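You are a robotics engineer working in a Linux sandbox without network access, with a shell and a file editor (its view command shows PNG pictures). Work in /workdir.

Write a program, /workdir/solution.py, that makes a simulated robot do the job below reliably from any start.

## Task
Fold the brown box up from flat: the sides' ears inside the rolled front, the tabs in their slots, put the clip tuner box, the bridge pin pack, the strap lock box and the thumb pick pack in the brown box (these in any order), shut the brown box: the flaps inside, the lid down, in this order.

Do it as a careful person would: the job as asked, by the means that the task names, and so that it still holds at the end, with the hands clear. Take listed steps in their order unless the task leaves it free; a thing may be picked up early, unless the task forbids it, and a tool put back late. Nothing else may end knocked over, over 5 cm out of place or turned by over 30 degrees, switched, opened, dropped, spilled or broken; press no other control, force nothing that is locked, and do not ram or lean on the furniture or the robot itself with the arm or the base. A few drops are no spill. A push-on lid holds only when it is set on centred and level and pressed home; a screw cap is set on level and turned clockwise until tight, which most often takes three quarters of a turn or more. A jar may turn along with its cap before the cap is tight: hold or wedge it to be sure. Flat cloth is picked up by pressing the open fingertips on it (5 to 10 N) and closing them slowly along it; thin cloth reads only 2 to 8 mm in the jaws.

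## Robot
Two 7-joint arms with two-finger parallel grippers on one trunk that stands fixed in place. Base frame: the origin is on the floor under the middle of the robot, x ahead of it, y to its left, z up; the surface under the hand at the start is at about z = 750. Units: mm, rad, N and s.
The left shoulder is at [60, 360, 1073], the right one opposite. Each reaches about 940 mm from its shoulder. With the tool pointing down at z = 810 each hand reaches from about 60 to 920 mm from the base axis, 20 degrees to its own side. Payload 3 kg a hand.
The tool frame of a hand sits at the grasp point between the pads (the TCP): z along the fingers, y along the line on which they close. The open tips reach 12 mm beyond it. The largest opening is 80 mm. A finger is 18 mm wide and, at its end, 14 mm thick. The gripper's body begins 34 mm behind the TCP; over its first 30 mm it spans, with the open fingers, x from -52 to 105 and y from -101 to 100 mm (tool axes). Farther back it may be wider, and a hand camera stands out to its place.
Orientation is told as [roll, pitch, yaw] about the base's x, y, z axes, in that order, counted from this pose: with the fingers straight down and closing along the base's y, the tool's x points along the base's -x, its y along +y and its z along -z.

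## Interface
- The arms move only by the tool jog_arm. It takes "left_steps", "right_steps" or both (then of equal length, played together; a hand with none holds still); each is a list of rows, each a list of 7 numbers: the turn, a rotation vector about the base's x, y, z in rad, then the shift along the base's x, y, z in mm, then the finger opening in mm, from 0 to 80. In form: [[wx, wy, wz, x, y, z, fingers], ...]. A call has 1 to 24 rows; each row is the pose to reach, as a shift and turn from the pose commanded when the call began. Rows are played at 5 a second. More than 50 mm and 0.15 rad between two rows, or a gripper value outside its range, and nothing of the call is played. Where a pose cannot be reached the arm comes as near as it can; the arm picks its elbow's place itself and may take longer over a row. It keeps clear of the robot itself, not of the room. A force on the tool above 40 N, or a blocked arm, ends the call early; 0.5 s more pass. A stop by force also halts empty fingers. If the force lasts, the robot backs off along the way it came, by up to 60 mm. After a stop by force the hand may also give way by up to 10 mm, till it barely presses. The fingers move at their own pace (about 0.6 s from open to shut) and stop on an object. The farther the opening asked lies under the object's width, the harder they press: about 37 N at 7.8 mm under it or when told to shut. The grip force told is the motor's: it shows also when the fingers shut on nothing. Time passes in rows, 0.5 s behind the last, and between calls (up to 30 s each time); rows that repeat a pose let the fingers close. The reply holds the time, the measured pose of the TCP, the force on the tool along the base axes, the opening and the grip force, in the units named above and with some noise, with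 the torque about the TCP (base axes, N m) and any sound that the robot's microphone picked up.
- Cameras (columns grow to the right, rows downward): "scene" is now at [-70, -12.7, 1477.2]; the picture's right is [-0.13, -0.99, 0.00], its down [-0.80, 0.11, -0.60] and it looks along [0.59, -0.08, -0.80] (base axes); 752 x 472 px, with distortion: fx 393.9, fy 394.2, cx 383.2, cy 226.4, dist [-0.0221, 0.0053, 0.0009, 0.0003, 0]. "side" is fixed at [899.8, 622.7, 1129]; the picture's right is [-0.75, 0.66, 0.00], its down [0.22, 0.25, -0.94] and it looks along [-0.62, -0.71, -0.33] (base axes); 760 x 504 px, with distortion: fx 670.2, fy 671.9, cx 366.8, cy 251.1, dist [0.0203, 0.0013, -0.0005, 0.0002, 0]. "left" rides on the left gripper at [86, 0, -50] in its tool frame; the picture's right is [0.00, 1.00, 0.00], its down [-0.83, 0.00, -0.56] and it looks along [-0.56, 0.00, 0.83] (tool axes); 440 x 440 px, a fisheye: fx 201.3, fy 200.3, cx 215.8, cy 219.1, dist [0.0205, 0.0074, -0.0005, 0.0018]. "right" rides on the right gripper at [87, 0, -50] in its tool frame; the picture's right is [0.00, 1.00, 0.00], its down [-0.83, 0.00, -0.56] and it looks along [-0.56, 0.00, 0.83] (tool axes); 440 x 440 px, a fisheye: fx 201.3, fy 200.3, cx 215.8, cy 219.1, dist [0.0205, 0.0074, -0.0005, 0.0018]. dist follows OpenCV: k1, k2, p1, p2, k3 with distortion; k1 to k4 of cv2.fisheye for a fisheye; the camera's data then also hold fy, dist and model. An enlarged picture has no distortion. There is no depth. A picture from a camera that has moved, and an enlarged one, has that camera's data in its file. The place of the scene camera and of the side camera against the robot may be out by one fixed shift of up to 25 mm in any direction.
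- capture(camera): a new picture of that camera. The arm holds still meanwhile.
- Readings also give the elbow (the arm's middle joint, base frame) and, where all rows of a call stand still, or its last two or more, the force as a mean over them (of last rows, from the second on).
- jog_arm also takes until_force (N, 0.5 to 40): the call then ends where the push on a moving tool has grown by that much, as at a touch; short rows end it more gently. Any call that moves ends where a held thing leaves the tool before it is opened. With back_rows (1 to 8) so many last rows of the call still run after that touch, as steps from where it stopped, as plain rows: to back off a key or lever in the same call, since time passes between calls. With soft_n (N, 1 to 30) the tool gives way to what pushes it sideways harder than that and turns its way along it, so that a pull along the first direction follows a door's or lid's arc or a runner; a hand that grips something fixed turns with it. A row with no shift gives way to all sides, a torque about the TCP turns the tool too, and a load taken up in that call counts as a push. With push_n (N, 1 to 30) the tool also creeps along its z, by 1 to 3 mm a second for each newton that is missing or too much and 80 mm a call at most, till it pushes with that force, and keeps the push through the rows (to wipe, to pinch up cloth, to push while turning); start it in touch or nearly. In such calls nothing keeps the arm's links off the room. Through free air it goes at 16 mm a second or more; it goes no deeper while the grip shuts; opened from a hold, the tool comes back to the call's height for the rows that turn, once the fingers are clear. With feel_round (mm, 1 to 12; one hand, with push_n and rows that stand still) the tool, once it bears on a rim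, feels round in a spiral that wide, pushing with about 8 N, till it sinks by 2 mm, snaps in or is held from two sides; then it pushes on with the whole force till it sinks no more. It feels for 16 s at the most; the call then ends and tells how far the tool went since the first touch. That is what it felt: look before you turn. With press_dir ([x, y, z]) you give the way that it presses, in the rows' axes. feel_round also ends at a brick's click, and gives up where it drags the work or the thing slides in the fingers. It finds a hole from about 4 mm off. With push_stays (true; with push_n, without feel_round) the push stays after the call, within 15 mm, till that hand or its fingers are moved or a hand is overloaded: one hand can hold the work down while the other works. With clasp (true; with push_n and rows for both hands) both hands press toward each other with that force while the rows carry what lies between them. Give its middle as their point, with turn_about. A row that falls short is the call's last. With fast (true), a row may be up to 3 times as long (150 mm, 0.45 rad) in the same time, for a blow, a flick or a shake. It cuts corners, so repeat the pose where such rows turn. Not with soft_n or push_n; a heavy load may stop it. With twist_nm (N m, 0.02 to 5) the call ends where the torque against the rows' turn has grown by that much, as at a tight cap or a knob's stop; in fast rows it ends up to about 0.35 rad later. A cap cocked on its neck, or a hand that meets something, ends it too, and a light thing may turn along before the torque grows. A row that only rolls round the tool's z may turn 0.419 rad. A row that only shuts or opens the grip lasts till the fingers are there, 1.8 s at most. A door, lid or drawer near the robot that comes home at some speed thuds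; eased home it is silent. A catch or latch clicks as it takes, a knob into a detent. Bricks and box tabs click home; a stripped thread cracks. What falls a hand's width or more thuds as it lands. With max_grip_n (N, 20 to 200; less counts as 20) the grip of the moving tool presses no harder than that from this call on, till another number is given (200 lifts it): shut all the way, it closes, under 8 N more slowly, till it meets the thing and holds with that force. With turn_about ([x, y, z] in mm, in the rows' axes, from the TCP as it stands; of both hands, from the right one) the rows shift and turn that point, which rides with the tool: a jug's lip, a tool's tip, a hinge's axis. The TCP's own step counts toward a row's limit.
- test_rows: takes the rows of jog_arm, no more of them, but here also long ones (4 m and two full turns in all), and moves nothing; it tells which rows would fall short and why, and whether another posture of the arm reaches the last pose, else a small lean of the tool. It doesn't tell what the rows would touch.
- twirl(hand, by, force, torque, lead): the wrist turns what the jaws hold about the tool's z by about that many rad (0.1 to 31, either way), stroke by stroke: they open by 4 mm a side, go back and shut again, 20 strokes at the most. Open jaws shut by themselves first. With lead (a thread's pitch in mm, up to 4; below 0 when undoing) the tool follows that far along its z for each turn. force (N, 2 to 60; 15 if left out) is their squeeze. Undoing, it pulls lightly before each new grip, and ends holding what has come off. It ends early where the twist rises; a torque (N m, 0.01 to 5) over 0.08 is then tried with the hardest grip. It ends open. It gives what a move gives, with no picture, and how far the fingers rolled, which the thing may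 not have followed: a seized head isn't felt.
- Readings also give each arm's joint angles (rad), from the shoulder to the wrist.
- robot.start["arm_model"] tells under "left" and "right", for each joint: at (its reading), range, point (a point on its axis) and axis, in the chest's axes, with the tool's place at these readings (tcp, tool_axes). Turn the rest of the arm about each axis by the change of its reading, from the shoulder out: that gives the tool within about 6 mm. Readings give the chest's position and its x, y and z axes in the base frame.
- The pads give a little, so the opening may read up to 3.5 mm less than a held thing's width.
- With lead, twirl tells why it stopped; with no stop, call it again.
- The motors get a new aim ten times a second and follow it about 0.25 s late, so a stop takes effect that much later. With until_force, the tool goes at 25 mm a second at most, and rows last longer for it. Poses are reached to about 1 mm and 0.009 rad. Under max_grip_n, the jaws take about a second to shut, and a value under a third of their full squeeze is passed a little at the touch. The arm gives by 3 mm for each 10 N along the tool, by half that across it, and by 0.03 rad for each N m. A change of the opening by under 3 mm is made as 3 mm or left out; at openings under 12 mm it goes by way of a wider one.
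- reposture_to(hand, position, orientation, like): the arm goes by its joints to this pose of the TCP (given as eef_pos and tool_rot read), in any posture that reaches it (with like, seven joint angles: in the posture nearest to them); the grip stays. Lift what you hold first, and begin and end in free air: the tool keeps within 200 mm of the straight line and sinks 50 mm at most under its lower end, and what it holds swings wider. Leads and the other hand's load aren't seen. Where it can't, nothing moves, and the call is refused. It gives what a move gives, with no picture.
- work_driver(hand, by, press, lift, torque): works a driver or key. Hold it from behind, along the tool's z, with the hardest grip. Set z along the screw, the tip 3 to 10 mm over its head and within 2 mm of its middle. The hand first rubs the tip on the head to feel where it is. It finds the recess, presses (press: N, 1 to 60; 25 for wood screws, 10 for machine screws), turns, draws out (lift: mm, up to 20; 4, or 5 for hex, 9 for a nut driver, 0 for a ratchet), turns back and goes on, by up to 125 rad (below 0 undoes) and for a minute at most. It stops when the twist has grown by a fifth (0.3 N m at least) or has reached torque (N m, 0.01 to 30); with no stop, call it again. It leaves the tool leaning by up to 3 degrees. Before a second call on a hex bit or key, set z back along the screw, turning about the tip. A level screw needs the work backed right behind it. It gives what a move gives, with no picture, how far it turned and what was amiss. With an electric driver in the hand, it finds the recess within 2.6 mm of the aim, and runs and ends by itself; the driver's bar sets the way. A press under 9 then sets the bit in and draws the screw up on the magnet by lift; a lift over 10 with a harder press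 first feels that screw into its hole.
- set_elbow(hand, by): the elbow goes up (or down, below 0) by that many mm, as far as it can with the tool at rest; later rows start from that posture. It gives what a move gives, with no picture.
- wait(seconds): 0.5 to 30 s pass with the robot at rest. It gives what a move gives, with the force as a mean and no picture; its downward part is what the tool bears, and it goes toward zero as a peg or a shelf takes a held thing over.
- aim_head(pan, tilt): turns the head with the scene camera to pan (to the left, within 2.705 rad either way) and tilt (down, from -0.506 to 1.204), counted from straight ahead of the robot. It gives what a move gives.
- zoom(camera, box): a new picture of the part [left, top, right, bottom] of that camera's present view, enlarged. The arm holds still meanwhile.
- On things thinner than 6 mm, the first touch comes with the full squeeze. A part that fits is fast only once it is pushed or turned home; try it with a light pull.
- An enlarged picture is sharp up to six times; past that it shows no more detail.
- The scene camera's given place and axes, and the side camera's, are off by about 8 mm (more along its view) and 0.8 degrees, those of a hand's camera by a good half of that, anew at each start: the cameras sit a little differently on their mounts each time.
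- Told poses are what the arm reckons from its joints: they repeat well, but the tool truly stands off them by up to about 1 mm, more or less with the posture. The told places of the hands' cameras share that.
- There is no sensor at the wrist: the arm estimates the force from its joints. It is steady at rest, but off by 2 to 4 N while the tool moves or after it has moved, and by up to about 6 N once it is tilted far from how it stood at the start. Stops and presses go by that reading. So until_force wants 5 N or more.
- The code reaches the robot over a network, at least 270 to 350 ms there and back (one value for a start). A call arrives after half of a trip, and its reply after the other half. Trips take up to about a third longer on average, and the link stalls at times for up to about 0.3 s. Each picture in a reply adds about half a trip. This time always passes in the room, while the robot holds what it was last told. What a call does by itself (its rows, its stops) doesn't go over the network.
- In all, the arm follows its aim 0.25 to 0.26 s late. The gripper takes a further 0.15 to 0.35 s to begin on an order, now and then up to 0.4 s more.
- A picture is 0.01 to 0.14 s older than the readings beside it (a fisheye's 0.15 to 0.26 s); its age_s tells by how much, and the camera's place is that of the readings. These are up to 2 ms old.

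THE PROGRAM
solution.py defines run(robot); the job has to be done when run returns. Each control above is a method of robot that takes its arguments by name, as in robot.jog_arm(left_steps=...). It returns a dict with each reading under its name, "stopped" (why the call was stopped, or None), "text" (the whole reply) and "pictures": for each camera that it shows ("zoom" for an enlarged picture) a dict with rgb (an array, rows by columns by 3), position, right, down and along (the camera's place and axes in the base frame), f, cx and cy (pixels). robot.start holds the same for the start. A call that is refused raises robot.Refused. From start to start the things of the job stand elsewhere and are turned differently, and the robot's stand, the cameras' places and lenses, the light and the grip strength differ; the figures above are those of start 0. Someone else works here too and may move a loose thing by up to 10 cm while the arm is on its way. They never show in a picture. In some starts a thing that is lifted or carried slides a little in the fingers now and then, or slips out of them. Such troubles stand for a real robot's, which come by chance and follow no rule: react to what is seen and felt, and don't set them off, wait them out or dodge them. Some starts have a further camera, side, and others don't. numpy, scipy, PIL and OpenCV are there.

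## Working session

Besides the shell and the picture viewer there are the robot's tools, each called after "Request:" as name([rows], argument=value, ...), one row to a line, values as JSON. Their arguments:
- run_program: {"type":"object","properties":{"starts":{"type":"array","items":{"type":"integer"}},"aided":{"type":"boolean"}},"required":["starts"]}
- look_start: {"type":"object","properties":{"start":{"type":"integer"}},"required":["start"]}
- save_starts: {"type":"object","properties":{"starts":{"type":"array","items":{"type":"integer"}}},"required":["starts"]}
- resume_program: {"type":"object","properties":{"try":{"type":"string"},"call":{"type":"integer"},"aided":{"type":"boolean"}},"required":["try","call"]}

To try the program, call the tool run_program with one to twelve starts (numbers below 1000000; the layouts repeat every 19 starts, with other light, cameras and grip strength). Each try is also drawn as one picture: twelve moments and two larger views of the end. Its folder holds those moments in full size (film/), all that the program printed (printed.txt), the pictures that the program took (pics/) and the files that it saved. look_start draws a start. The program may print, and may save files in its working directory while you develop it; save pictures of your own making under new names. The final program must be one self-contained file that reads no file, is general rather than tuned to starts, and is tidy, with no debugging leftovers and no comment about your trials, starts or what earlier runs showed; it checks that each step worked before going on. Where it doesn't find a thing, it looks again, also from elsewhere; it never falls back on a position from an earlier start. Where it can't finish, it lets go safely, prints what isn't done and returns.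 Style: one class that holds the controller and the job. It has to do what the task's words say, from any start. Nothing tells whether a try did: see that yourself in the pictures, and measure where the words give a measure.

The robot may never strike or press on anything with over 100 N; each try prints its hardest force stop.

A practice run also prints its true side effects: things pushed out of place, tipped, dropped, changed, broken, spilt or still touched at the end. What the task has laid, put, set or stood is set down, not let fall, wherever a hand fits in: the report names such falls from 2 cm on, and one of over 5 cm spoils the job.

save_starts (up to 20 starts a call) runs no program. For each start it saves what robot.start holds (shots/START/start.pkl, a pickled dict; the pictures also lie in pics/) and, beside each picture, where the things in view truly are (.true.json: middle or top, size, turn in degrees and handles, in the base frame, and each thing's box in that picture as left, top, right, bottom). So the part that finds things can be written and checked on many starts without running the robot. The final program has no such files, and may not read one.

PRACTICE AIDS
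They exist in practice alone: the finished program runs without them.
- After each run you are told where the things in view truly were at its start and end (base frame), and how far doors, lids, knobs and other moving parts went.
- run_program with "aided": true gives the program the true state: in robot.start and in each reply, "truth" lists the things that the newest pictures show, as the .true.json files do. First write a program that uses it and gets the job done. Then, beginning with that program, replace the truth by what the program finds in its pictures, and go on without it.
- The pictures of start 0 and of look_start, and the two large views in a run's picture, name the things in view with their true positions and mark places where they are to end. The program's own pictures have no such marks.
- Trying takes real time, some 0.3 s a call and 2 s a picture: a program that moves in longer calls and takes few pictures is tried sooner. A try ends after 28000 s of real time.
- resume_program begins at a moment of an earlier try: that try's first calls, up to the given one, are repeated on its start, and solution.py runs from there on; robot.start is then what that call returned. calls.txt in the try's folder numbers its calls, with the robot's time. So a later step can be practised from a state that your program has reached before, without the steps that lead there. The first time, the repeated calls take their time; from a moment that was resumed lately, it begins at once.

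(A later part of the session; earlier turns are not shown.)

```bash
cd /workdir/fin; for r in 109 110 111; do for d in /workdir/runs/${r}_*; do echo "$(basename $d | sed 's/start//'): $(sed -n '/MARK.*near wing and far wing/,/MARK.*near side and far side/p' $d/log.txt | grep -E 'look|!|shot' | sed -E 's/at\([^)]*\)//; s/err\([^)]*\)//; s/  */ /g; s/ shot [0-9]+ fold//; s/[lr]\+[0-9.]+\/[0-9-]+N//g; s/(fr|to|in|ba|li|fl|nw|fw|nbe|fbe)=[0-9\/-]+ //g; s/\[[^]]*\] -?[0-9.]+//; s/the force.*//' | cut -c1-70 | tr '\n' '|' | cut -c1-260)"; done; done
```

```text
109_110:  fs=49 ffe=-0 ns=159 nfe=-72 | fs=155 ffe=-60 ns=85 nfe=-35 | look 306.3 moved(2,-0,0.6) fs=82/83 ns=85 q0.80 F17,21 l-0.3/17N r-0.|
109_133:  fs=49 ffe=0 ns=159 nfe=-71 | fs=155 ffe=-60 ns=86 nfe=-35 | look 372.3 moved(3,-1,0.9) fs=83/83 ns=86 q0.83 F21,20  |
109_141:  ! 263.6 fold:1221 stopped in row 13 (left hand): | shot 3 trouble fs=48 ffe=0 ns=137 nfe=-5 | look 273.7 moved(26,1,4.0) fs=47 ns=73/74 q0.89 F22,6 l-0.2/21N| fs=48 ffe=0 ns=159 nfe=-70 | fs=155 ffe=-59 ns=87 nfe=-35 | look 309.8 moved(1,-1,0.8) fs=83/83 ns=8
109_164:  fs=49 ffe=0 ns=159 nfe=-71 | fs=149 ffe=-36 ns=85 nfe=-35 | look 351.2 moved(-8,-2,1.3) fs=80/80 ffe=-28/-16 ns=85 q0.69 F19,21 l|
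109_168:  ! 381.9 fold:1221 stopped in row 14 (left hand): | shot 4 trouble fs=47 ffe=0 ns=142 nfe=-19 | look 391.6 moved(30,2,-0.1) fs=47 ns=79 nfe=0/-11 q0.83 F6,26 r-0.2/2| look 422.6 moved(0,0,0.1) nfe=0/-11 q0.86 F4,3 | look 449.6 moved(-3,3,-1.5) nfe=0/-11 q0.85 
109_171:  fs=47 ffe=0 ns=159 nfe=-71 | fs=155 ffe=-57 ns=85 nfe=-35 | look 366.4 moved(4,-1,1.2) fs=83/83 ns=84 q0.82 F19,21  r-0.2/20N|
109_172:  ! 225.8 fold:1221 stopped in row 15 (right hand): | shot 3 trouble fs=47 ffe=0 ns=141 nfe=-18 | look 234.2 moved(9,-2,1.9) fs=47/47 ns=60 nfe=0/-11 q0.86 F22,6 l-0.6| ! 247.7 fold:1221 stopped in row 13 (right hand): | shot 4 trouble fs=47 ffe=0 ns=146 nfe=-3
109_173:  look 400.1 moved(0,0,0.1) q0.91 F3,2 | fs=47 ffe=0 ns=159 nfe=-72 | fs=155 ffe=-58 ns=85 nfe=-35 | look 437.2 moved(3,-2,1.2) fs=83/82 ns=85 q0.85 F21,24 l-0.3/19N r-0.|
109_174:  ! 281.0 fold:1221 stopped in row 15 (right hand): | shot 3 trouble fs=49 ffe=0 ns=143 nfe=-22 | look 290.9 moved(10,-1,2.4) fs=49 ns=77 nfe=0/-12 q0.85 F20,9 l-0.0/1| fs=49 ffe=0 ns=159 nfe=-71 | fs=155 ffe=-58 ns=88 nfe=-36 | look 327.0 moved(2,-1,0.8) fs=82
109_175:  ! 320.1 fold:1221 stopped in row 15 (right hand): | shot 3 trouble fs=47 ffe=0 ns=141 nfe=-18 | look 329.6 moved(8,-1,1.4) fs=49 ns=76 nfe=0/-10 q0.86 F21,5 | fs=47 ffe=0 ns=159 nfe=-71 | fs=155 ffe=-58 ns=88 nfe=-36 | look 363.7 moved(2,-1,0.7) fs=82 ns=88 q
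109_176:  fs=48 ffe=0 ns=159 nfe=-71 | fs=155 ffe=-60 ns=85 nfe=-35 | look 345.3 moved(1,-1,0.5) fs=83/83 ns=84 q0.78 F25,24  r-0.4/23N|
109_31:  fs=48 ffe=0 ns=159 nfe=-70 | fs=155 ffe=-59 ns=85 nfe=-34 | look 345.4 moved(2,-1,1.0) fs=82 ns=85 q0.72 F19,24  r-0.3/23N|
110_177:  fs=48 ffe=0 ns=158 nfe=-70 | fs=149 ffe=-35 ns=84 nfe=-34 | look 321.2 moved(-6,1,-0.7) fs=80 ffe=-28/-16 ns=83 q0.74 F18,23  r-0|
110_178:  ! 312.9 fold:1222 stopped in row 15 (right hand): | ! 323.1 fold:1222 stopped in row 10 (left hand): | look 333.7 moved(-7,3,0.2) fs=39 ffe=-28/0 ns=76 nfe=-28/-12 q0.63 F2| fs=40 ffe=0 ns=159 nfe=-71 | fs=155 ffe=-60 ns=87 nfe=-35 | look 375.5 moved(3,-0,0.8
110_179:  fs=48 ffe=0 ns=158 nfe=-68 | ! 278.5 fold:1222 stopped in row 9 (left hand): | look 287.6 moved(-8,2,0.4) fs=38/41 ffe=-28/0 ns=85 q0.72 F20,22 l-0.| fs=154 ffe=-55 ns=84 nfe=-33 | look 317.3 moved(-1,0,0.1) fs=81/82 ns=81 q0.89 F15,22 r-0.2/22N|
110_180:  fs=47 ffe=0 ns=158 nfe=-69 | fs=148 ffe=-31 ns=84 nfe=-33 | look 249.4 moved(-4,4,-0.7) fs=80/80 ffe=-28/-12 ns=84 q0.72 F19,19 l|
110_181:  fs=48 ffe=0 ns=159 nfe=-71 | fs=156 ffe=-61 ns=84 nfe=-35 | look 357.1 moved(4,-0,0.6) fs=83/83 ns=85 q0.75 F24,23  |
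110_182:  fs=47 ffe=0 ns=158 nfe=-69 | fs=149 ffe=-36 ns=84 nfe=-33 | look 430.6 moved(-3,1,0.4) fs=81/80 ffe=-28/-17 ns=84 q0.78 F19,23 l-|
110_184:  fs=48 ffe=0 ns=158 nfe=-70 | fs=149 ffe=-34 ns=84 nfe=-34 | look 412.2 moved(-6,2,-0.3) fs=80/80 ffe=-28/-16 ns=84 q0.71 F20,21 l|
110_185:  fs=48 ffe=0 ns=159 nfe=-71 | fs=148 ffe=-33 ns=85 nfe=-34 | look 362.0 moved(-6,1,-0.2) fs=80 ffe=-28/-15 ns=85 q0.75 F22,21 l-0.|
110_186:  fs=47 ffe=0 ns=158 nfe=-69 | fs=150 ffe=-37 ns=84 nfe=-33 | look 297.8 moved(-5,1,0.5) fs=80/80 ffe=-28/-18 ns=84 q0.78 F18,22 l-|
110_187: 
110_188:  fs=47 ffe=0 ns=159 nfe=-70 | fs=150 ffe=-39 ns=84 nfe=-34 | look 377.6 moved(-5,0,0.1) fs=81/80 ffe=-28/-18 ns=85 q0.82 F19,24 l-|
110_189:  fs=48 ffe=1 ns=159 nfe=-71 | fs=155 ffe=-60 ns=85 nfe=-34 | look 392.6 moved(3,-1,1.3) fs=82 ns=85 q0.85 F19,21 l-0.3/18N r-0.2/1|
111_190:  fs=48 ffe=0 ns=158 nfe=-69 | fs=155 ffe=-59 ns=85 nfe=-34 | look 374.0 moved(4,-1,1.2) fs=83/83 ns=85 q0.90 F20,24 l-0.3/19N r-0.|
111_191:  fs=46 ffe=0 ns=158 nfe=-70 | fs=156 ffe=-61 ns=84 nfe=-34 | look 250.3 moved(4,-1,1.0) fs=82/83 ns=82 q0.89 F22,23 l-1.1/21N r-0.|
111_192:  look 365.9 moved(-0,0,0.0) q0.91 F3,4 | fs=47 ffe=0 ns=158 nfe=-70 | fs=148 ffe=-31 ns=85 nfe=-34 | look 404.6 moved(-5,0,0.7) fs=80/80 ffe=-28/-13 ns=85 q0.74 F21,21 l-|
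111_195:  fs=48 ffe=0 ns=159 nfe=-71 | fs=155 ffe=-60 ns=85 nfe=-35 | look 346.6 moved(4,-1,1.5) fs=84/83 ns=84 q0.82 F23,24  r-0.0/22N|
111_199:  fs=49 ffe=0 ns=157 nfe=-63 | fs=150 ffe=-40 ns=83 nfe=-30 | look 284.3 moved(-4,2,-0.1) fs=81/81 ns=84 q0.63 F16,23 l-0.1/15N r-1|
111_200:  ! 332.1 fold:1236 stopped in row 12 (left hand): | fs=151 ffe=-45 ns=73 nfe=-5 | look 353.5 moved(-5,4,-0.4) fs=81 ns=73 nfe=-28/-5 q0.66 F21,24  |
111_201:  fs=48 ffe=0 ns=158 nfe=-70 | fs=148 ffe=-32 ns=85 nfe=-34 | look 474.6 moved(-4,2,0.2) fs=80/80 ffe=-28/-14 ns=85 q0.73 F20,22  r|
111_203:  fs=47 ffe=0 ns=158 nfe=-70 | fs=149 ffe=-35 ns=84 nfe=-34 | look 368.0 moved(-5,1,0.2) fs=81/80 ffe=-28/-17 ns=84 q0.71 F20,21 l-|
111_206:  ! 336.8 fold:1236 stopped in row 14 (right hand): | fs=37 ffe=0 ns=76 nfe=-10 | look 359.5 moved(4,1,-0.5) fs=36/37 ffe=-28/0 ns=81 nfe=-28/-10 q0.67| fs=156 ffe=-61 ns=76 nfe=-10 | look 387.1 moved(-0,-0,-0.2) fs=83/83 ns=83 nfe=-28/-10 q0.77 F20,17 |
111_207:  look 302.7 moved(0,-0,-0.0) q0.94 F2,3 | fs=48 ffe=0 ns=159 nfe=-71 | fs=155 ffe=-57 ns=84 nfe=-34 | look 339.6 moved(-2,2,-0.0) fs=82/82 ns=83 q0.79 F22,24 l-0.0/21N r-0|
111_225:  fs=47 ffe=0 ns=156 nfe=-62 | fs=148 ffe=-34 ns=84 nfe=-30 | look 1266.5 moved(-7,6,-3.6) fs=81/80 ffe=-28/-15 ns=85 q0.73 F21,22 |
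111_226:  ! 320.5 fold:1236 stopped in row 15 (right hand): | fs=149 ffe=-36 ns=76 nfe=-11 | look 343.2 moved(-5,3,0.4) fs=81/80 ffe=-28/-17 ns=76 nfe=-28/-11 q0.|
```

```bash
cd /workdir/fin; cat geo.py | sed -n 1,107p; sed -n 1,354p see.py
```

```text
"""Folds a mailer box up from flat, packs four small goods into it and shuts it.

Box frame: origin under the middle of the box's floor, +y toward the lid, +x away from
the robot ("far"), z up from the bench.  Lengths are in mm, angles in degrees.
A pose is (position of the TCP, tool axes, finger opening).
"""
from contextlib import suppress
from functools import partial
from itertools import product

import cv2
import numpy as np
from scipy.spatial.transform import Rotation

LEFT, RIGHT = HANDS = ('left', 'right')
FAR, BACK, NEAR, FRONT = 0, 90, 180, -90        # bearings in the box frame
DOWN = np.diag([-1., 1., -1.])                  # tool axes with the fingers straight down
UP = np.array([0., 0., 1.])

# The blank: hinge lines, panel depths and half the thickness of the board.
SIDE_X, WING_X, EAR_Y = 68.6, 64.5, 88.2
FRONT_Y, TOP_Y, INNER_Y, BACK_Y, LID_Y, FLAP_Y = -91.7, -141.6, -148.5, 91.7, 141.6, 314.5
SIDE_D, WING_D, HALF = 49.4, 40.5, 1.4

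BENCH_Z = 750
SHOULDER = {LEFT: (60, 360), RIGHT: (60, -360)}
NEAREST = {LEFT: 345, RIGHT: 320}                  # how near to its shoulder an upright hand can work
# Joint angles with both elbows swung to the left, so that the wrists can lean every way.
POSTURE = {LEFT: [-1.82, 1.05, 1.79, 2.63, -1.12, 1.22, -.77], RIGHT: [-1, -.8, 1.36, 2.58, .96, 1.04, -1.9]}
ELBOW_OUT = [1.9, -.9, -1.5, 2.45, -1, 1.07, -.6]  # the right arm, swung away from the lid and the left arm
CARRY_Z = {LEFT: 90, RIGHT: 61}                    # the left hand carries over the lid's raised flap

# Where a hand's shut fingertips can stand against the far outline of the flat blank.
CONTACTS = {LEFT: ((71.3, 336), (120.7, 280), (120.7, 235), (120.7, 192), (131.8, 120)),
            RIGHT: ((80.8, -162), (131.8, -115), (133.3, -70), (133.3, -30), (133.3, 10))}

# name: (length, width, height), colour against white, size along y in the box, place in the box
GOODS = {
    'clip tuner box': ((62, 45, 18), (-.24, -.31), 45, (-22.5, -31.5)),
    'bridge pin pack': ((55, 36, 16), (0, .02), 55, (35.5, -26.5)),
    'thumb pick pack': ((50, 40, 17), (-.22, .12), 50, (-33, 36.5)),
    'strap lock box': ((56, 42, 18), (.48, .02), 42, (25, 42)),
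}

# Colours as log ratios (red/green, green/blue), and how far each camera may sit off its told place.
CARD, GLARE_FROM_WOOD, CARD_FROM_WOOD, WHITE_FROM_CARD = (.18, .3), (-.15, -.17), (-.28, -.02), (-.15, -.26)
CAMERA_ERROR = {'scene': np.array([16, 16, 18, .8, .8, .8]),
                LEFT: np.array([4, 4, 7, .5, .5, .5]), RIGHT: np.array([4, 4, 7, .5, .5, .5])}


def mirrored(half):
    return half + [(-x, y) for x, y in half[::-1]]


# name: (parent, point on the hinge, hinge axis, outline when flat)
PANELS = {
    'floor': (None, (0, 0), (1, 0), mirrored([(SIDE_X, FRONT_Y), (SIDE_X, BACK_Y)])),
    'front': ('floor', (0, FRONT_Y), (-1, 0), mirrored([(69, TOP_Y), (69, FRONT_Y)])),
    'top': ('front', (0, TOP_Y), (-1, 0), mirrored([(67, INNER_Y), (67, TOP_Y)])),
    'inner': ('top', (0, INNER_Y), (-1, 0), mirrored(
        [(20, -197), (22, -200.5), (53, -200.5), (55, -197), (63, -197), (66, INNER_Y)])),
    'back': ('floor', (0, BACK_Y), (1, 0), mirrored([(68, BACK_Y), (68, LID_Y)])),
    'lid': ('back', (0, LID_Y), (1, 0), mirrored([(WING_X, LID_Y), (WING_X, FLAP_Y)])),
    'flap': ('lid', (0, FLAP_Y), (1, 0), mirrored([(59, FLAP_Y), (47.5, 356)])),
}
for name, g in (('far', 1), ('near', -1)):
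    PANELS[name + ' side'] = ('floor', (g * SIDE_X, 0), (0, -g), [
        (g * x, y) for x, y in ((SIDE_X, -88), (118, -88), (118, 88), (SIDE_X, 88))])
    PANELS[name + ' wing'] = ('lid', (g * WING_X, 0), (0, -g), [
        (g * x, y) for x, y in ((WING_X, 147.6), (73, 149.6), (82, 155.6), (89.6, 164.2), (98, 178),
                                (105.4, 193.6), (105.4, 291.2), (WING_X, 307.8))])
    for end, f, tip in ((' front ear', -1, 149), (' back ear', 1, 145.5)):
        PANELS[name + end] = (name + ' side', (0, f * EAR_Y), (f, 0), [
            (g * x, f * y) for x, y in ((71.5, EAR_Y), (116.5, EAR_Y), (116.5, tip - 20),
                                        (106.5, tip), (71.5, tip))])

ROLLED = dict.fromkeys(('front', 'top', 'inner', 'near side', 'far side', 'near front ear', 'far front ear'), 90)
SPRUNG = {'front': 52, 'top': 52, 'inner': 64}   # the rolled front while it is not latched
SHUT = {'back': 90, 'lid': 91, 'flap': 89}


def vec(*values):
    return np.array(values, float)


def cos_sin(angle):
    return np.cos(np.radians(angle)), np.sin(np.radians(angle))


def rot(rotvec):
    return cv2.Rodrigues(np.asarray(rotvec, float))[0]


def rotvec(matrix):
    return Rotation.from_matrix(matrix).as_rotvec()


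def rx(angle):
    return rot((np.radians(angle), 0, 0))


def ry(angle):
    return rot((0, np.radians(angle), 0))


def rz(angle):
    return rot((0, 0, np.radians(angle)))


# ---------------------------------------------------------------- the model of the box

def border(outline, step):
    """Points along an outline, each with the direction of its edge and the panel's normal."""
    corners = np.array([(x, y, HALF) for x, y in outline])
    rows = []
    for a, b in zip(corners, np.roll(corners, -1, 0)):
        length = np.linalg.norm(b - a)
        count = max(1, round(length / step))
        rows += [(a + (b - a) * (i + .5) / count, (b - a) / length, UP) for i in range(count)]
    return np.array(rows)


def polygon(outline):
    """An outline with extra corners, so that it bends with a fisheye's picture."""
    corners = np.array([(x, y, HALF) for x, y in outline])
    return np.concatenate([np.linspace(a, b, 1 + int(np.linalg.norm(b - a) / 25), endpoint=False)
                           for a, b in zip(corners, np.roll(corners, -1, 0))])


BORDERS = {name: border(panel[3], 6) for name, panel in PANELS.items()}
POLYGONS = {name: polygon(panel[3]) for name, panel in PANELS.items()}


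def panel_frames(box):
    """For each panel the turn and shift that take it from flat to its place in the base frame.

    A box is a dict of x, y, yaw and the angles of the panels that are folded.
    """
    frames = {None: (rz(box['yaw']), vec(box['x'], box['y'], BENCH_Z))}
    for name, (parent, point, axis, _) in PANELS.items():
        turn = rot(np.radians(box.get(name, 0)) * vec(*axis, 0))
        axes, shift = frames[parent]
        point = vec(*point, HALF)
        frames[name] = axes @ turn, shift + axes @ (point - turn @ point)
    return frames


def box_borders(box):
    """Places, edge directions and normals of the border points of all panels."""
    frames = panel_frames(box)
    rows = np.concatenate([points @ frames[name][0].T + (frames[name][1], (0, 0, 0), (0, 0, 0))
                           for name, points in BORDERS.items()])
    return np.moveaxis(rows, 1, 0)


def box_polygons(box):
    frames = panel_frames(box)
    return [points @ frames[name][0].T + frames[name][1] for name, points in POLYGONS.items()]


def to_base(frame, points):
    return np.asarray(points, float) @ rz(frame['yaw']).T + (frame['x'], frame['y'], BENCH_Z)


def to_frame(frame, points):
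    return (np.asarray(points, float) - (frame['x'], frame['y'], BENCH_Z)) @ rz(frame['yaw'])


def rectangle(x0, x1, y0, y1, z=0):
    return vec((x0, y0, z), (x1, y0, z), (x1, y1, z), (x0, y1, z))


def good_corners(name, place, z=0):
    length, width, _ = GOODS[name][0]
    return to_base(place, rectangle(-length / 2, length / 2, -width / 2, width / 2, z))


# ---------------------------------------------------------------- pictures

def project(view, points):
    """Pixels at which a picture shows points of the base frame."""
    x, y, z = np.moveaxis((points - view['position']) @ view['axes'], -1, 0)
    if view.get('model') == 'fisheye':
        r = np.hypot(x, y) + 1e-9
        t = np.arctan2(r, z)
        k = t * np.polyval([*view['dist'][::-1], 1], t * t) / r
        u, v = x * k, y * k
    else:
        u, v = x / np.maximum(z, 1), y / np.maximum(z, 1)
        if view.get('model') == 'radial':
            k1, k2, p1, p2, k3 = view['dist']
            r2 = np.minimum(u * u + v * v, 4)
            k = 1 + r2 * (k1 + r2 * (k2 + r2 * k3))
            u, v = (u * k + 2 * p1 * u * v + p2 * (r2 + 2 * u * u),
                    v * k + p1 * (r2 + 2 * v * v) + 2 * p2 * u * v)
    return np.stack([view['cx'] + view['f'] * u, view['cy'] + view.get('fy', view['f']) * v], -1)


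def sample(image, pixels):
    values = cv2.remap(image, pixels.reshape(len(pixels), -1, 2).astype(np.float32), None, cv2.INTER_LINEAR)
    return values.reshape(pixels.shape[:-1] + image.shape[2:])


def paint(shape, polygons):
    mask = np.zeros(shape[:2], np.uint8)
    for corners in polygons:
        cv2.fillPoly(mask, [np.clip(corners * 16, -1e5, 1e5).round().astype(np.int32)], 1, shift=4)
    return mask.astype(np.float32)


def chroma(rgb):
    """Log ratios red/green and green/blue, which shade leaves nearly unchanged."""
    logs = np.log(rgb + 3)
    return logs[..., :2] - logs[..., 1:]


def likeness(colours, colour, limit=.25):
    return np.clip(1.2 * (1 - np.linalg.norm(colours - colour, axis=-1) / limit), 0, 1).astype(np.float32)


def card_colour(colours):
    """The board's colour under a camera's cast: the middle of the cluster that has the bench's cluster at its side."""
    ticks = np.arange(-.2, .9, .02)
    counts = cv2.GaussianBlur(np.histogram2d(*colours.T, (ticks, ticks))[0], (0, 0), 1.5)
    middles = np.stack(np.meshgrid(ticks[:-1], ticks[:-1], indexing='ij'), -1) + .01
    pairs = counts * np.roll(counts, np.round(vec(*CARD_FROM_WOOD) / .02).astype(int), (0, 1))
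    card = middles.reshape(-1, 2)[np.argmax(pairs * np.exp(-np.sum((middles - CARD) ** 2, -1) / .02))]
    for limit in (.09, .063, .045):
        near = colours[np.linalg.norm(colours - card, axis=1) < limit]
        if len(near) > 100:
            card = np.median(near, 0)
    return card


def make_view(camera, picture, card=None):
    """A picture with its camera, and maps of where it shows board, bench or something else."""
    view = {key: picture[key] for key in ('f', 'fy', 'cx', 'cy', 'model', 'dist') if key in picture}
    rgb = cv2.GaussianBlur(picture['rgb'].astype(np.float32), (0, 0), .7)
    rows, columns = np.indices(rgb.shape[:2])
    seen = np.ones(rgb.shape[:2], bool)
    if camera in HANDS:
        seen = ((np.hypot(columns - view['cx'], rows - view['cy']) < .475 * len(rgb))
                & (rows < view['cy'] + .65 * view['f']))
    colours, lit = chroma(rgb), seen & (rgb.max(2) > 30)
    if card is None:
        card = card_colour(colours[::2, ::2][lit[::2, ::2]])
    wood = card - CARD_FROM_WOOD
    tones = np.vstack([np.linspace(card, wood, 6), np.linspace(wood + (.05, 0), wood + GLARE_FROM_WOOD, 5)])
    gaps = np.array([np.hypot(*np.moveaxis(colours - tone, -1, 0)) for tone in tones])
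    other = np.clip(gaps.min(0) / .12 - .75, 0, 1)
    view.update(camera=camera, position=vec(*picture['position']), rgb=rgb, colour=card,
                axes=np.array([picture['right'], picture['down'], picture['along']], float).T,
                card=likeness(colours, card) * lit, wood=((1 - other) * (gaps.argmin(0) > 2) * lit).astype(np.float32),
                other=(other * seen).astype(np.float32), seen=seen.astype(np.float32))
    view['light'] = np.average(rgb.mean(2), weights=view['wood'] + 1e-6)
    view['cloth'] = ((colours[..., 1] > card[1] + .5) & lit).astype(np.float32)
    return view


def corrected(view, error):
    """The view with its camera shifted and turned in its own axes."""
    return {**view, 'position': view['position'] + view['axes'] @ error[:3],
            'axes': view['axes'] @ rot(np.radians(error[3:]))}


def board_map(view):
    """Positive where a view shows board, negative where it surely does not."""
    return np.where(view['card'] > .5, view['card'], -view['wood'] - view['other'] / 4)


def grid(frame, xs, ys, z=0):
    """Points of a level plane in the base frame; rows go along the frame's y, columns along its x."""
    x, y = np.meshgrid(xs, ys)
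    return to_base(frame, np.stack([x, y, np.full(x.shape, z)], -1))


def box_mask(view, box):
    return paint(view['seen'].shape, [project(view, points) for points in box_polygons(box)])


def search_box(views, box, reach, turn, step=5):
    """The place, within reach and turn of the given one, at which the box covers most board."""
    ticks = np.arange(-reach - 380, reach + 381, step)
    ground = grid(box, ticks, ticks)
    best = -np.inf, box
    maps = [sample(board_map(view), project(view, ground)) for view in views]
    for yaw in np.arange(-turn, turn + 1, 3):
        score = 0
        for view, board in zip(views, maps):
            shadows = [points + (points - view['position']) * ((points[:, 2:] - BENCH_Z) / (view['position'][2] - points[:, 2:]))
                       for points in box_polygons({**box, 'yaw': box['yaw'] + yaw})]
            size = 2 * (380 // step) + 1
            shape = paint((size, size), [to_frame(box, points)[:, :2] / step + size // 2 for points in shadows])
            score = score + cv2.matchTemplate(board, 2 * shape - cv2.dilate(shape, np.ones((7, 7))), cv2.TM_CCORR)
        _, top, _, (column, row) = cv2.minMaxLoc(score)
        if top > best[0]:
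            x, y, _ = to_base(box, (column * step - reach, row * step - reach, 0))
            best = top, {**box, 'x': x, 'y': y, 'yaw': box['yaw'] + yaw}
    return best[1]


def likeliest(views, box, changes):
    """The box with that change by which it covers most board and least bench; earlier ones go first."""
    maps = [board_map(view) for view in views]
    scores = [sum(np.sum(box_mask(view, {**box, **change}) * board) for view, board in zip(views, maps)) - 3 * i
              for i, change in enumerate(changes)]
    return {**box, **changes[np.argmax(scores)]}


def match_edges(view, box, reach):
    """Pairs the box's outline with edges between board and bench within reach mm of it."""
    place, along, normal = box_borders(box)
    mask, pixels = box_mask(view, box), project(view, place)
    tangent = project(view, place + along) - pixels
    across = tangent[:, ::-1] * (1, -1) / (np.linalg.norm(tangent, axis=1, keepdims=True) + 1e-9)
    ahead, behind = sample(mask, pixels + 2.5 * across), sample(mask, pixels - 2.5 * across)
    across *= np.where(ahead < behind, 1, -1)[:, None]
    face = HALF * np.sign(np.sum((project(view, place + normal) - pixels) * across, 1, keepdims=True))
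    pixels = project(view, place + face * normal)
    span = np.clip(reach * view['f'] / np.linalg.norm(place - view['position'], axis=1), 1.5, 25)[:, None]
    steps = np.arange(-np.ceil(span.max()) - 3, np.ceil(span.max()) + 3.1, .5)
    lines = pixels[:, None] + steps[:, None] * across[:, None]
    drop = cv2.filter2D(sample(view['card'], lines), -1, vec(.5, 1, 1, 1, .5, 0, -.5, -1, -1, -1, -.5)[None] / 4)
    best = np.argmax(drop * (1 - .3 * np.abs(steps) / span) * (np.abs(steps) <= span), 1)
    low, peak, high = (drop[np.arange(len(best)), np.clip(best + k, 0, len(steps) - 1)] for k in (-1, 0, 1))
    offset = steps[best] + np.clip(.25 * (high - low) / np.maximum(2 * peak - low - high, 1e-3), -.5, .5)
    edges = pixels + offset[:, None] * across
    outline = (np.minimum(ahead, behind) < .05) & (np.maximum(ahead, behind) > .9)
    plain = np.minimum(*[sample(view['card'] + view['wood'], pixels + k * across) for k in (3, -3)]) > .6
    found = np.flatnonzero(outline & (peak > .3) & (sample(view['wood'], edges + 3 * across) > .6))
    return found, face[found], edges[found], across[found], np.sum(outline & plain)


def fit_box(views, box, names, cameras=(), reaches=(14, 9, 6, 4, 3, 3)):
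    """Fits the named values of the box, and corrections of the named cameras, to the views.

    Gives the box, the corrections and the share of the visible outline that agrees.
    """
    def unpack(values):
        errors = dict(zip(cameras, values[len(names):].reshape(-1, 6)))
        return ({**box, **dict(zip(names, values))}, errors,
                [corrected(view, errors.get(view['camera'], np.zeros(6))) for view in views])

    def misses(values):
        guess, _, seen = unpack(values)
        place, _, normal = box_borders(guess)
        return np.concatenate([np.sum((project(view, place[i] + face * normal[i]) - edges) * across, 1)
                               for view, (i, face, edges, across, _) in zip(seen, matches)])

    start = values = np.concatenate([[box.get(name, 0) for name in names], np.zeros(6 * len(cameras))])
    prior = np.concatenate([np.full(len(names), 15), *[CAMERA_ERROR[name] for name in cameras]]) ** -2.
    for reach in reaches:
        guess, _, seen = unpack(values)
        matches = [match_edges(view, guess, reach) for view in seen]
        miss, step = misses(values), np.zeros(len(values))
        slopes = np.array([misses(values + unit / 10) - miss for unit in np.eye(len(values))]).T * 10
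        for scale in (reach / 2, reach / 3, reach / 4, reach / 4):
            weighted = slopes.T / (2 + 2 * ((miss + slopes @ step) / scale) ** 2) ** 2
            step = -np.linalg.solve(weighted @ slopes + np.diag(prior), weighted @ miss + prior * (values - start))
        values = values + step
    agreeing = np.sum(np.abs(miss + slopes @ step) < 1.5)
    return *unpack(values)[:2], agreeing / max(60, sum(match[4] for match in matches))


def refit_box(views, known, expected):
    """The box after a step that should have folded panels to the expected angles, and the share of it that agrees."""
    fits = []
    for reach, guess in product((0, 130, 300), (expected, {})):
        box = {**known, **guess}
        if reach:
            box = search_box(views, box, reach, 30)
        box = fit_box(views, box, ['x', 'y', 'yaw'], reaches=(20, 12, 8, 5))[0]
        box = likeliest(views, box, [{name: k * angle + (1 - k) * known.get(name, 0) for name, angle in expected.items()}
                                     for k in arc(1, 0, .1)])
        for name, angle in expected.items():
            angles = sorted(arc(angle, min(0, known.get(name, 0)), 6), key=lambda a: abs(a - box[name]))
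            box = likeliest(views, box, [{name: a} for a in angles])
        fits.append(fit_box(views, box, ['x', 'y', 'yaw', *expected], reaches=(8, 5, 3, 3))[::2])
        if fits[-1][1] > .72:
            break
    return max(fits, key=lambda fit: fit[1])


def lid_gapes(view, box):
    """Whether a view shows board in the strip round the shut box that a slightly open lid would cover."""
    shut, ajar = (box_mask(view, {**box, **SHUT, 'lid': SHUT['lid'] - angle}) for angle in (0, 9))
    strip = ajar * (1 - cv2.dilate(shut, np.ones((3, 3))))
    return np.sum(strip * view['card']) > .25 * strip.sum()


def find_edge(views, box):
    """The bench's front edge: its contrast, and a frame on it, beside the box, with x pointing into the bench."""
    def scan(frame, yaws, xs):
        found = []
        for yaw in yaws:
            turned = {**frame, 'yaw': frame['yaw'] + yaw}
            points, rise = grid(turned, xs, np.arange(-280, 600, 8)), 0
            for view in views:
                pixels = project(view, points)
                wood, known = sample(view['wood'], pixels), sample(view['seen'] - view['card'], pixels) > .5
                gap = round(3 / (xs[1] - xs[0])) + 1
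                rise = rise + np.sum((wood[:, gap:] - wood[:, :-gap]) * known[:, gap:] * known[:, :-gap], 0)
            rise = np.convolve(rise, (1, 1, 1), 'same')
            x, y, _ = to_base(turned, ((xs[rise.argmax()] + xs[rise.argmax() + gap]) / 2, 0, 0))
            found.append((rise.max(), {**turned, 'x': x, 'y': y}))
        return max(found, key=lambda pair: pair[0])

    _, edge = scan(box, np.arange(-45, 46), np.arange(-400, 40, 4))
    return scan(edge, np.arange(-1.5, 1.6, .25), np.arange(-14, 15))


def room_behind(box, points):
    """How far the lid's end of the flat blank can advance before it is under each point; below 0 where it is already."""
    x, y, _ = to_frame(box, points).T
    return y - np.interp(abs(x), (47, 59, 64, 107, 108), (360, 319, 312, 296, -1e3))


def lying_on(views, box):
    """Points at which all views show a thing other than cloth on the far half of the blank's lid."""
    points = grid(box, np.arange(0, 108, 2), np.arange(180, 360, 2), 3)
    points = points[np.min([sample(view['other'] - view['cloth'], project(view, points)) for view in views], 0) > .5]
    return points[room_behind(box, points) < 0]


def off_colour(tints, name, palest, deepest):
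    """How far colours against white are from the shades of one of the goods."""
    colour = vec(*GOODS[name][1])
    return np.linalg.norm(tints - np.clip(tints @ colour / (colour @ colour), palest, deepest)[..., None] * colour, axis=-1)


def find_good(view, name, around, reach, step=2.5, turns=range(0, 180, 6)):
    """The best match for one of the goods lying within reach of a point: its score and its place."""
    height = GOODS[name][0][2]
    frame, half = {'x': around[0], 'y': around[1], 'yaw': 0}, round(62 / step)
    ticks = np.arange(-half - round(reach / step), half + round(reach / step) + 1) * step
    pixels = project(view, grid(frame, ticks, ticks, height))
    other, seen, rgb = (sample(view[key], pixels) for key in ('other', 'seen', 'rgb'))
    white = view['colour'] + WHITE_FROM_CARD
    other = other * np.clip(2 - off_colour(chroma(rgb) - white, name, 0, 4) / .25, 0, 1).astype(np.float32)
    other = cv2.morphologyEx(other, cv2.MORPH_CLOSE, np.ones((round(6 / step) | 1,) * 2))
    mean = cv2.blur(rgb, (round(30 / step) | 1,) * 2)[half:-half, half:-half]
    off = {key: off_colour(chroma(mean) - white, key, .55, 1.2) for key in GOODS}
    doubt = (3 * np.maximum(off[name] - .12, 0) + 5 * (off[name] - np.min([*off.values()], 0))
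             + np.maximum(1.25 - mean.mean(2) / view['light'], 0))
    sight = view['position'] - to_base(frame, (0, 0, 0))
    foot = np.clip(sight[:2] * height / sight[2], -18, 18)
    best = -np.inf, None
    for yaw in turns:
        top = (good_corners(name, {'x': 0, 'y': 0, 'yaw': yaw})[:, :2]).astype(np.float32)
        hull = cv2.convexHull(np.vstack([top, top + foot.astype(np.float32)]))[:, 0]
        shape = cv2.resize(paint((8 * half + 4,) * 2, [hull * 4 / step + 4 * half + 1.5]), None, fx=.25, fy=.25,
                           interpolation=cv2.INTER_AREA)
        ring = cv2.dilate(shape, np.ones((2 * round(7 / step) + 1,) * 2)) - shape
        rim = shape - cv2.erode(shape, np.ones((2 * round(7 / step) + 1,) * 2))
        kernel = (rim / rim.sum() + shape / shape.sum()) / 2 - ring / ring.sum()
        _, score, _, (column, row) = cv2.minMaxLoc(cv2.matchTemplate(other + (1 - seen) / 2, kernel, cv2.TM_CCORR) - doubt)
        if score > best[0]:
            best = score, {'x': around[0] + ticks[half + column], 'y': around[1] + ticks[half + row], 'yaw': yaw}
    if step > 1:
        return find_good(view, name, (best[1]['x'], best[1]['y']), 14, 1, best[1]['yaw'] + np.arange(-12, 13, 1.5))
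    return best
```

```bash
cd /workdir/fin; cat t23.py; cat t14.py; python3 show.py 111 225 -p NONE | cut -c1-170 | awk 'NR<=60'
```

```text
import sys,json,glob
from P import *
d=f'/workdir/runs/{sys.argv[1]}/pics/'
fs=sorted(glob.glob(d+'*_left.png')+glob.glob(d+'*_right.png'))[2:6];V=[]
for f in fs:
    p=json.load(open(f[:-3]+'json'));p['rgb']=cv2.imread(f)[:,:,::-1].copy();V.append(make_view(f.split('_')[-1][:-4],p));print(f[-14:],p.get('age_s'),p['position'])
T=dict(x=float(sys.argv[2]),y=float(sys.argv[3]),yaw=float(sys.argv[4]))
np.set_printoptions(precision=2,suppress=True)
for name,vs,names in [('all',V,['x','y','yaw']),('all@truth',V,[])]+[(str(i),[V[i]],[]) for i in range(4)]:
    b,e,q=fit_box(vs,T,names,tuple({v['camera']:0 for v in vs}),(20,12,8,5,3,3));print(name,{k:round(v,1) for k,v in b.items()},e,round(q,2))
b,e,q=fit_box(V,T,['x','y','yaw'],HANDS,(20,12,8,5,3,3));ims=[]
for v in V:
    im=cv2.resize(v['rgb'].astype(np.uint8),None,fx=2,fy=2,interpolation=cv2.INTER_CUBIC)
    for u in (project(corrected(v,e[v['camera']]),box_borders(b)[0])+.5)*2-.5: cv2.circle(im,(int(u[0]),int(u[1])),1,(0,255,0),-1)
    ims.append(im[:700])
cv2.imwrite('/tmp/v.png',np.vstack([np.hstack(ims[:2]),np.hstack(ims[2:])])[:,:,::-1])
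import sys
from t9 import *
d=sys.argv[1]
import P
_fe=P.find_edge
def fe(views,box):
    r=_fe(views,box); print('edge',round(r[0]),{k:round(v,1) for k,v in r[1].items()}); return r
P.find_edge=fe
j=survey(d)
rows=[]
for v in j.views:
    print(v['colour'])
    rows.append(np.hstack([v['rgb'][:,:,::-1],np.dstack([v['other'],v['card'],v['wood']])*255]))
cv2.imwrite('/tmp/v.png',np.vstack([np.hstack(rows[:2]),np.hstack(rows[2:])]))
== 111_start225
 16.9 at(140,-3,9.5) err(-0.5,0.2,-0.2) q0.97 F2,2 
  edge 267.5 -44.7 work(483,-34) 4
MARK #11 survey
  park bpp from(56,394,56) to(-20,428,35) lean-8
  spot bpp True 130 0.84 at(58,395,146) err(2.9,-0.2,1.0) 
 57.0 at(140,-3,9.5) moved(-0,-0,-0.0) err(-0.6,-0.2,-0.2) q0.97 F3,3 
  park tpp from(143,310,8) to(153,126,9) lean-16
  spot tpp True 130 0.82 at(147,309,98) err(1.6,-3.2,-1.0) 
  TROUBLE a finger came down on something
     l[147 308  31] w64.0 F[1 2 4] q[-0.2  1.5  1.1  0.8 -1.3  1.   0.1] r[  40 -280  192] w79.9 F[-1  1  0] q[-1.  -0.8  1.3  2.6  1.   1.1 -1.4]
  shot 1 trouble li=0 fl=0 fw=0 [1. 0. 1.] 0.0
 81.3 at(140,-3,9.5) moved(0,-0,-0.0) err(-0.6,-0.2,-0.2) q0.97 F5,4 
  spot tpp True 300 0.91 at(149,240,97) err(-1.2,0.0,0.5) 
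  park tpp from(149,240,97) to(161,114,8) lean-12
  spot tpp True 130 0.86 at(152,247,95) err(4.8,4.5,-1.0) 
  ! 93.6 pick:1419 left hand out of reach, approached as far as the arm can: row 1 (row 1: the arm is stretched; short by 5.0 mm and 0.017 rad)
     l[149 242  80] w54.0 F[ 0  2 -1] q[ 0.1  1.5  0.9  0.5 -1.2  1.4  1.6] r[  40 -280  192] w79.9 F[2 1 2] q[-1.  -0.9  1.3  2.6  1.   1.1 -1.4]
  TROUBLE out of reach of the left hand
     l[149 242  80] w54.0 F[ 0  2 -1] q[ 0.1  1.5  0.9  0.5 -1.2  1.4  1.6] r[  40 -280  192] w79.9 F[2 1 2] q[-1.  -0.9  1.3  2.6  1.   1.1 -1.4]
  shot 2 trouble li=0 fl=0 fw=0 fbe=0 [1. 0. 1.] 0.0
  ! 99.8 go_home:846 left hand out of reach, approached as far as the arm can: row 3 (row 3: the arm is stretched; short by 34.0 mm and 0.122 rad)
     l[156 212 132] w54.0 F[0 0 0] q[ 0.2  1.4  0.9  0.4 -1.   1.5  1.6] r[  39 -280  237] w79.9 F[2 1 1] q[-1.  -0.9  1.2  2.6  0.9  1.2 -1.4]
 106.6 at(140,-3,9.5) moved(0,-0,-0.0) err(-0.6,-0.3,-0.2) q0.97 F3,3 
  park tpp from(152,247,95) to(161,114,8) lean-16
  spot tpp True 130 0.87 at(152,249,95) err(5.8,5.5,-1.0) 
  ! 119.5 pick:1419 left hand out of reach, approached as far as the arm can: row 4 (row 4: the arm is stretched; short by 24.0 mm and 0.0 rad)
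     l[150 249  69] w54.0 F[0 3 0] q[ 0.2  1.5  0.9  0.4 -1.2  1.4  1.6] r[  40 -280  192] w79.9 F[0 0 0] q[-1.  -0.8  1.3  2.6  1.   1.1 -1.4]
  TROUBLE out of reach of the left hand
     l[150 249  69] w54.0 F[0 3 0] q[ 0.2  1.5  0.9  0.4 -1.2  1.4  1.6] r[  40 -280  192] w79.9 F[0 0 0] q[-1.  -0.8  1.3  2.6  1.   1.1 -1.4]
  shot 3 trouble li=0 fl=0 fw=0 fbe=0 [1. 0. 1.] 0.0
  ! 126.0 go_home:846 left hand out of reach, approached as far as the arm can: row 3 (row 3: the arm is stretched; short by 22.0 mm and 0.087 rad)
     l[159 201 130] w54.0 F[1 2 1] q[ 0.2  1.4  0.9  0.4 -1.   1.5  1.6] r[  40 -281  237] w79.9 F[0 1 0] q[-1.  -0.9  1.2  2.6  0.9  1.2 -1.4]
 132.8 at(140,-3,9.5) moved(-0,0,-0.0) err(-0.7,-0.2,-0.2) q0.97 F3,2 
  spot tpp True 300 0.91 at(152,249,95) err(5.8,5.5,-1.0) 
  spot tpp True 300 0.91 at(152,249,95) err(5.8,5.5,-1.0) 
  park tpp from(152,249,95) to(161,114,8) lean-16
  spot tpp True 130 0.84 at(152,247,95) err(4.8,4.5,-1.0) 
  ! 145.6 pick:1419 left hand out of reach, approached as far as the arm can: row 4 (row 4: the arm is stretched; short by 24.0 mm and 0.0 rad)
     l[150 247  70] w54.0 F[-2  3  1] q[ 0.2  1.5  0.9  0.5 -1.2  1.4  1.6] r[  40 -280  192] w79.9 F[ 0 -1  0] q[-1.  -0.8  1.3  2.6  1.   1.1 -1.4]
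  TROUBLE out of reach of the left hand
     l[150 247  70] w54.0 F[-2  3  1] q[ 0.2  1.5  0.9  0.5 -1.2  1.4  1.6] r[  40 -280  192] w79.9 F[ 0 -1  0] q[-1.  -0.8  1.3  2.6  1.   1.1 -1.4]
  shot 4 trouble li=0 fl=0 fw=0 fbe=0 [1. 0. 1.] 0.0
  ! 151.7 go_home:846 left hand out of reach, approached as far as the arm can: row 3 (row 3: the arm is stretched; short by 25.0 mm and 0.105 rad)
     l[159 203 129] w54.0 F[0 1 1] q[ 0.2  1.4  0.9  0.4 -1.   1.5  1.6] r[  40 -280  237] w79.9 F[0 0 0] q[-1.  -0.9  1.2  2.6  0.9  1.2 -1.4]
 158.4 at(140,-3,9.5) moved(0,0,0.0) err(-0.6,-0.2,-0.2) q0.96 F3,4 
  park tpp from(152,247,95) to(161,114,8) lean-16
  spot tpp True 130 0.85 at(152,247,95) err(4.8,4.5,-1.0) 
  ! 171.3 pick:1419 left hand out of reach, approached as far as the arm can: row 1 (row 1: the arm is stretched; short by 3.0 mm and 0.0 rad)
     l[150 246  80] w54.0 F[-1  1  2] q[ 0.2  1.5  0.9  0.4 -1.2  1.4  1.6] r[  40 -280  192] w79.9 F[ 1 -1 -2] q[-1.  -0.8  1.3  2.6  1.   1.1 -1.4]
  TROUBLE out of reach of the left hand
     l[150 246  80] w54.0 F[-1  1  2] q[ 0.2  1.5  0.9  0.4 -1.2  1.4  1.6] r[  40 -280  192] w79.9 F[ 1 -1 -2] q[-1.  -0.8  1.3  2.6  1.   1.1 -1.4]
  shot 5 trouble li=0 fl=0 fw=0 fbe=0 [1. 0. 1.] 0.0
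  ! 178.1 go_home:846 left hand out of reach, approached as far as the arm can: row 3 (row 3: the arm is stretched; short by 32.0 mm and 0.157 rad)
     l[158 210 131] w54.0 F[ 1 -2  0] q[ 0.2  1.4  0.7  0.4 -0.9  1.4  1.6] r[  40 -281  237] w79.9 F[ 0 -1  1] q[-1.  -0.9  1.2  2.6  0.9  1.2 -1.4]
 184.8 at(140,-3,9.5) moved(-0,0,0.0) err(-0.6,0.0,-0.2) q0.96 F3,3 
  park tpp from(152,247,95) to(161,114,8) lean-16
  spot tpp True 130 0.86 at(152,247,95) err(4.8,4.5,-1.0) 
  ! 198.4 pick:1419 left hand out of reach, approached as far as the arm can: row 4 (row 4: the arm is stretched; short by 24.0 mm and 0.0 rad)
     l[150 245  69] w54.0 F[0 2 1] q[ 0.2  1.5  0.8  0.5 -1.1  1.3  1.6] r[  41 -280  192] w79.9 F[3 0 1] q[-1.  -0.8  1.3  2.6  1.   1.1 -1.4]
```

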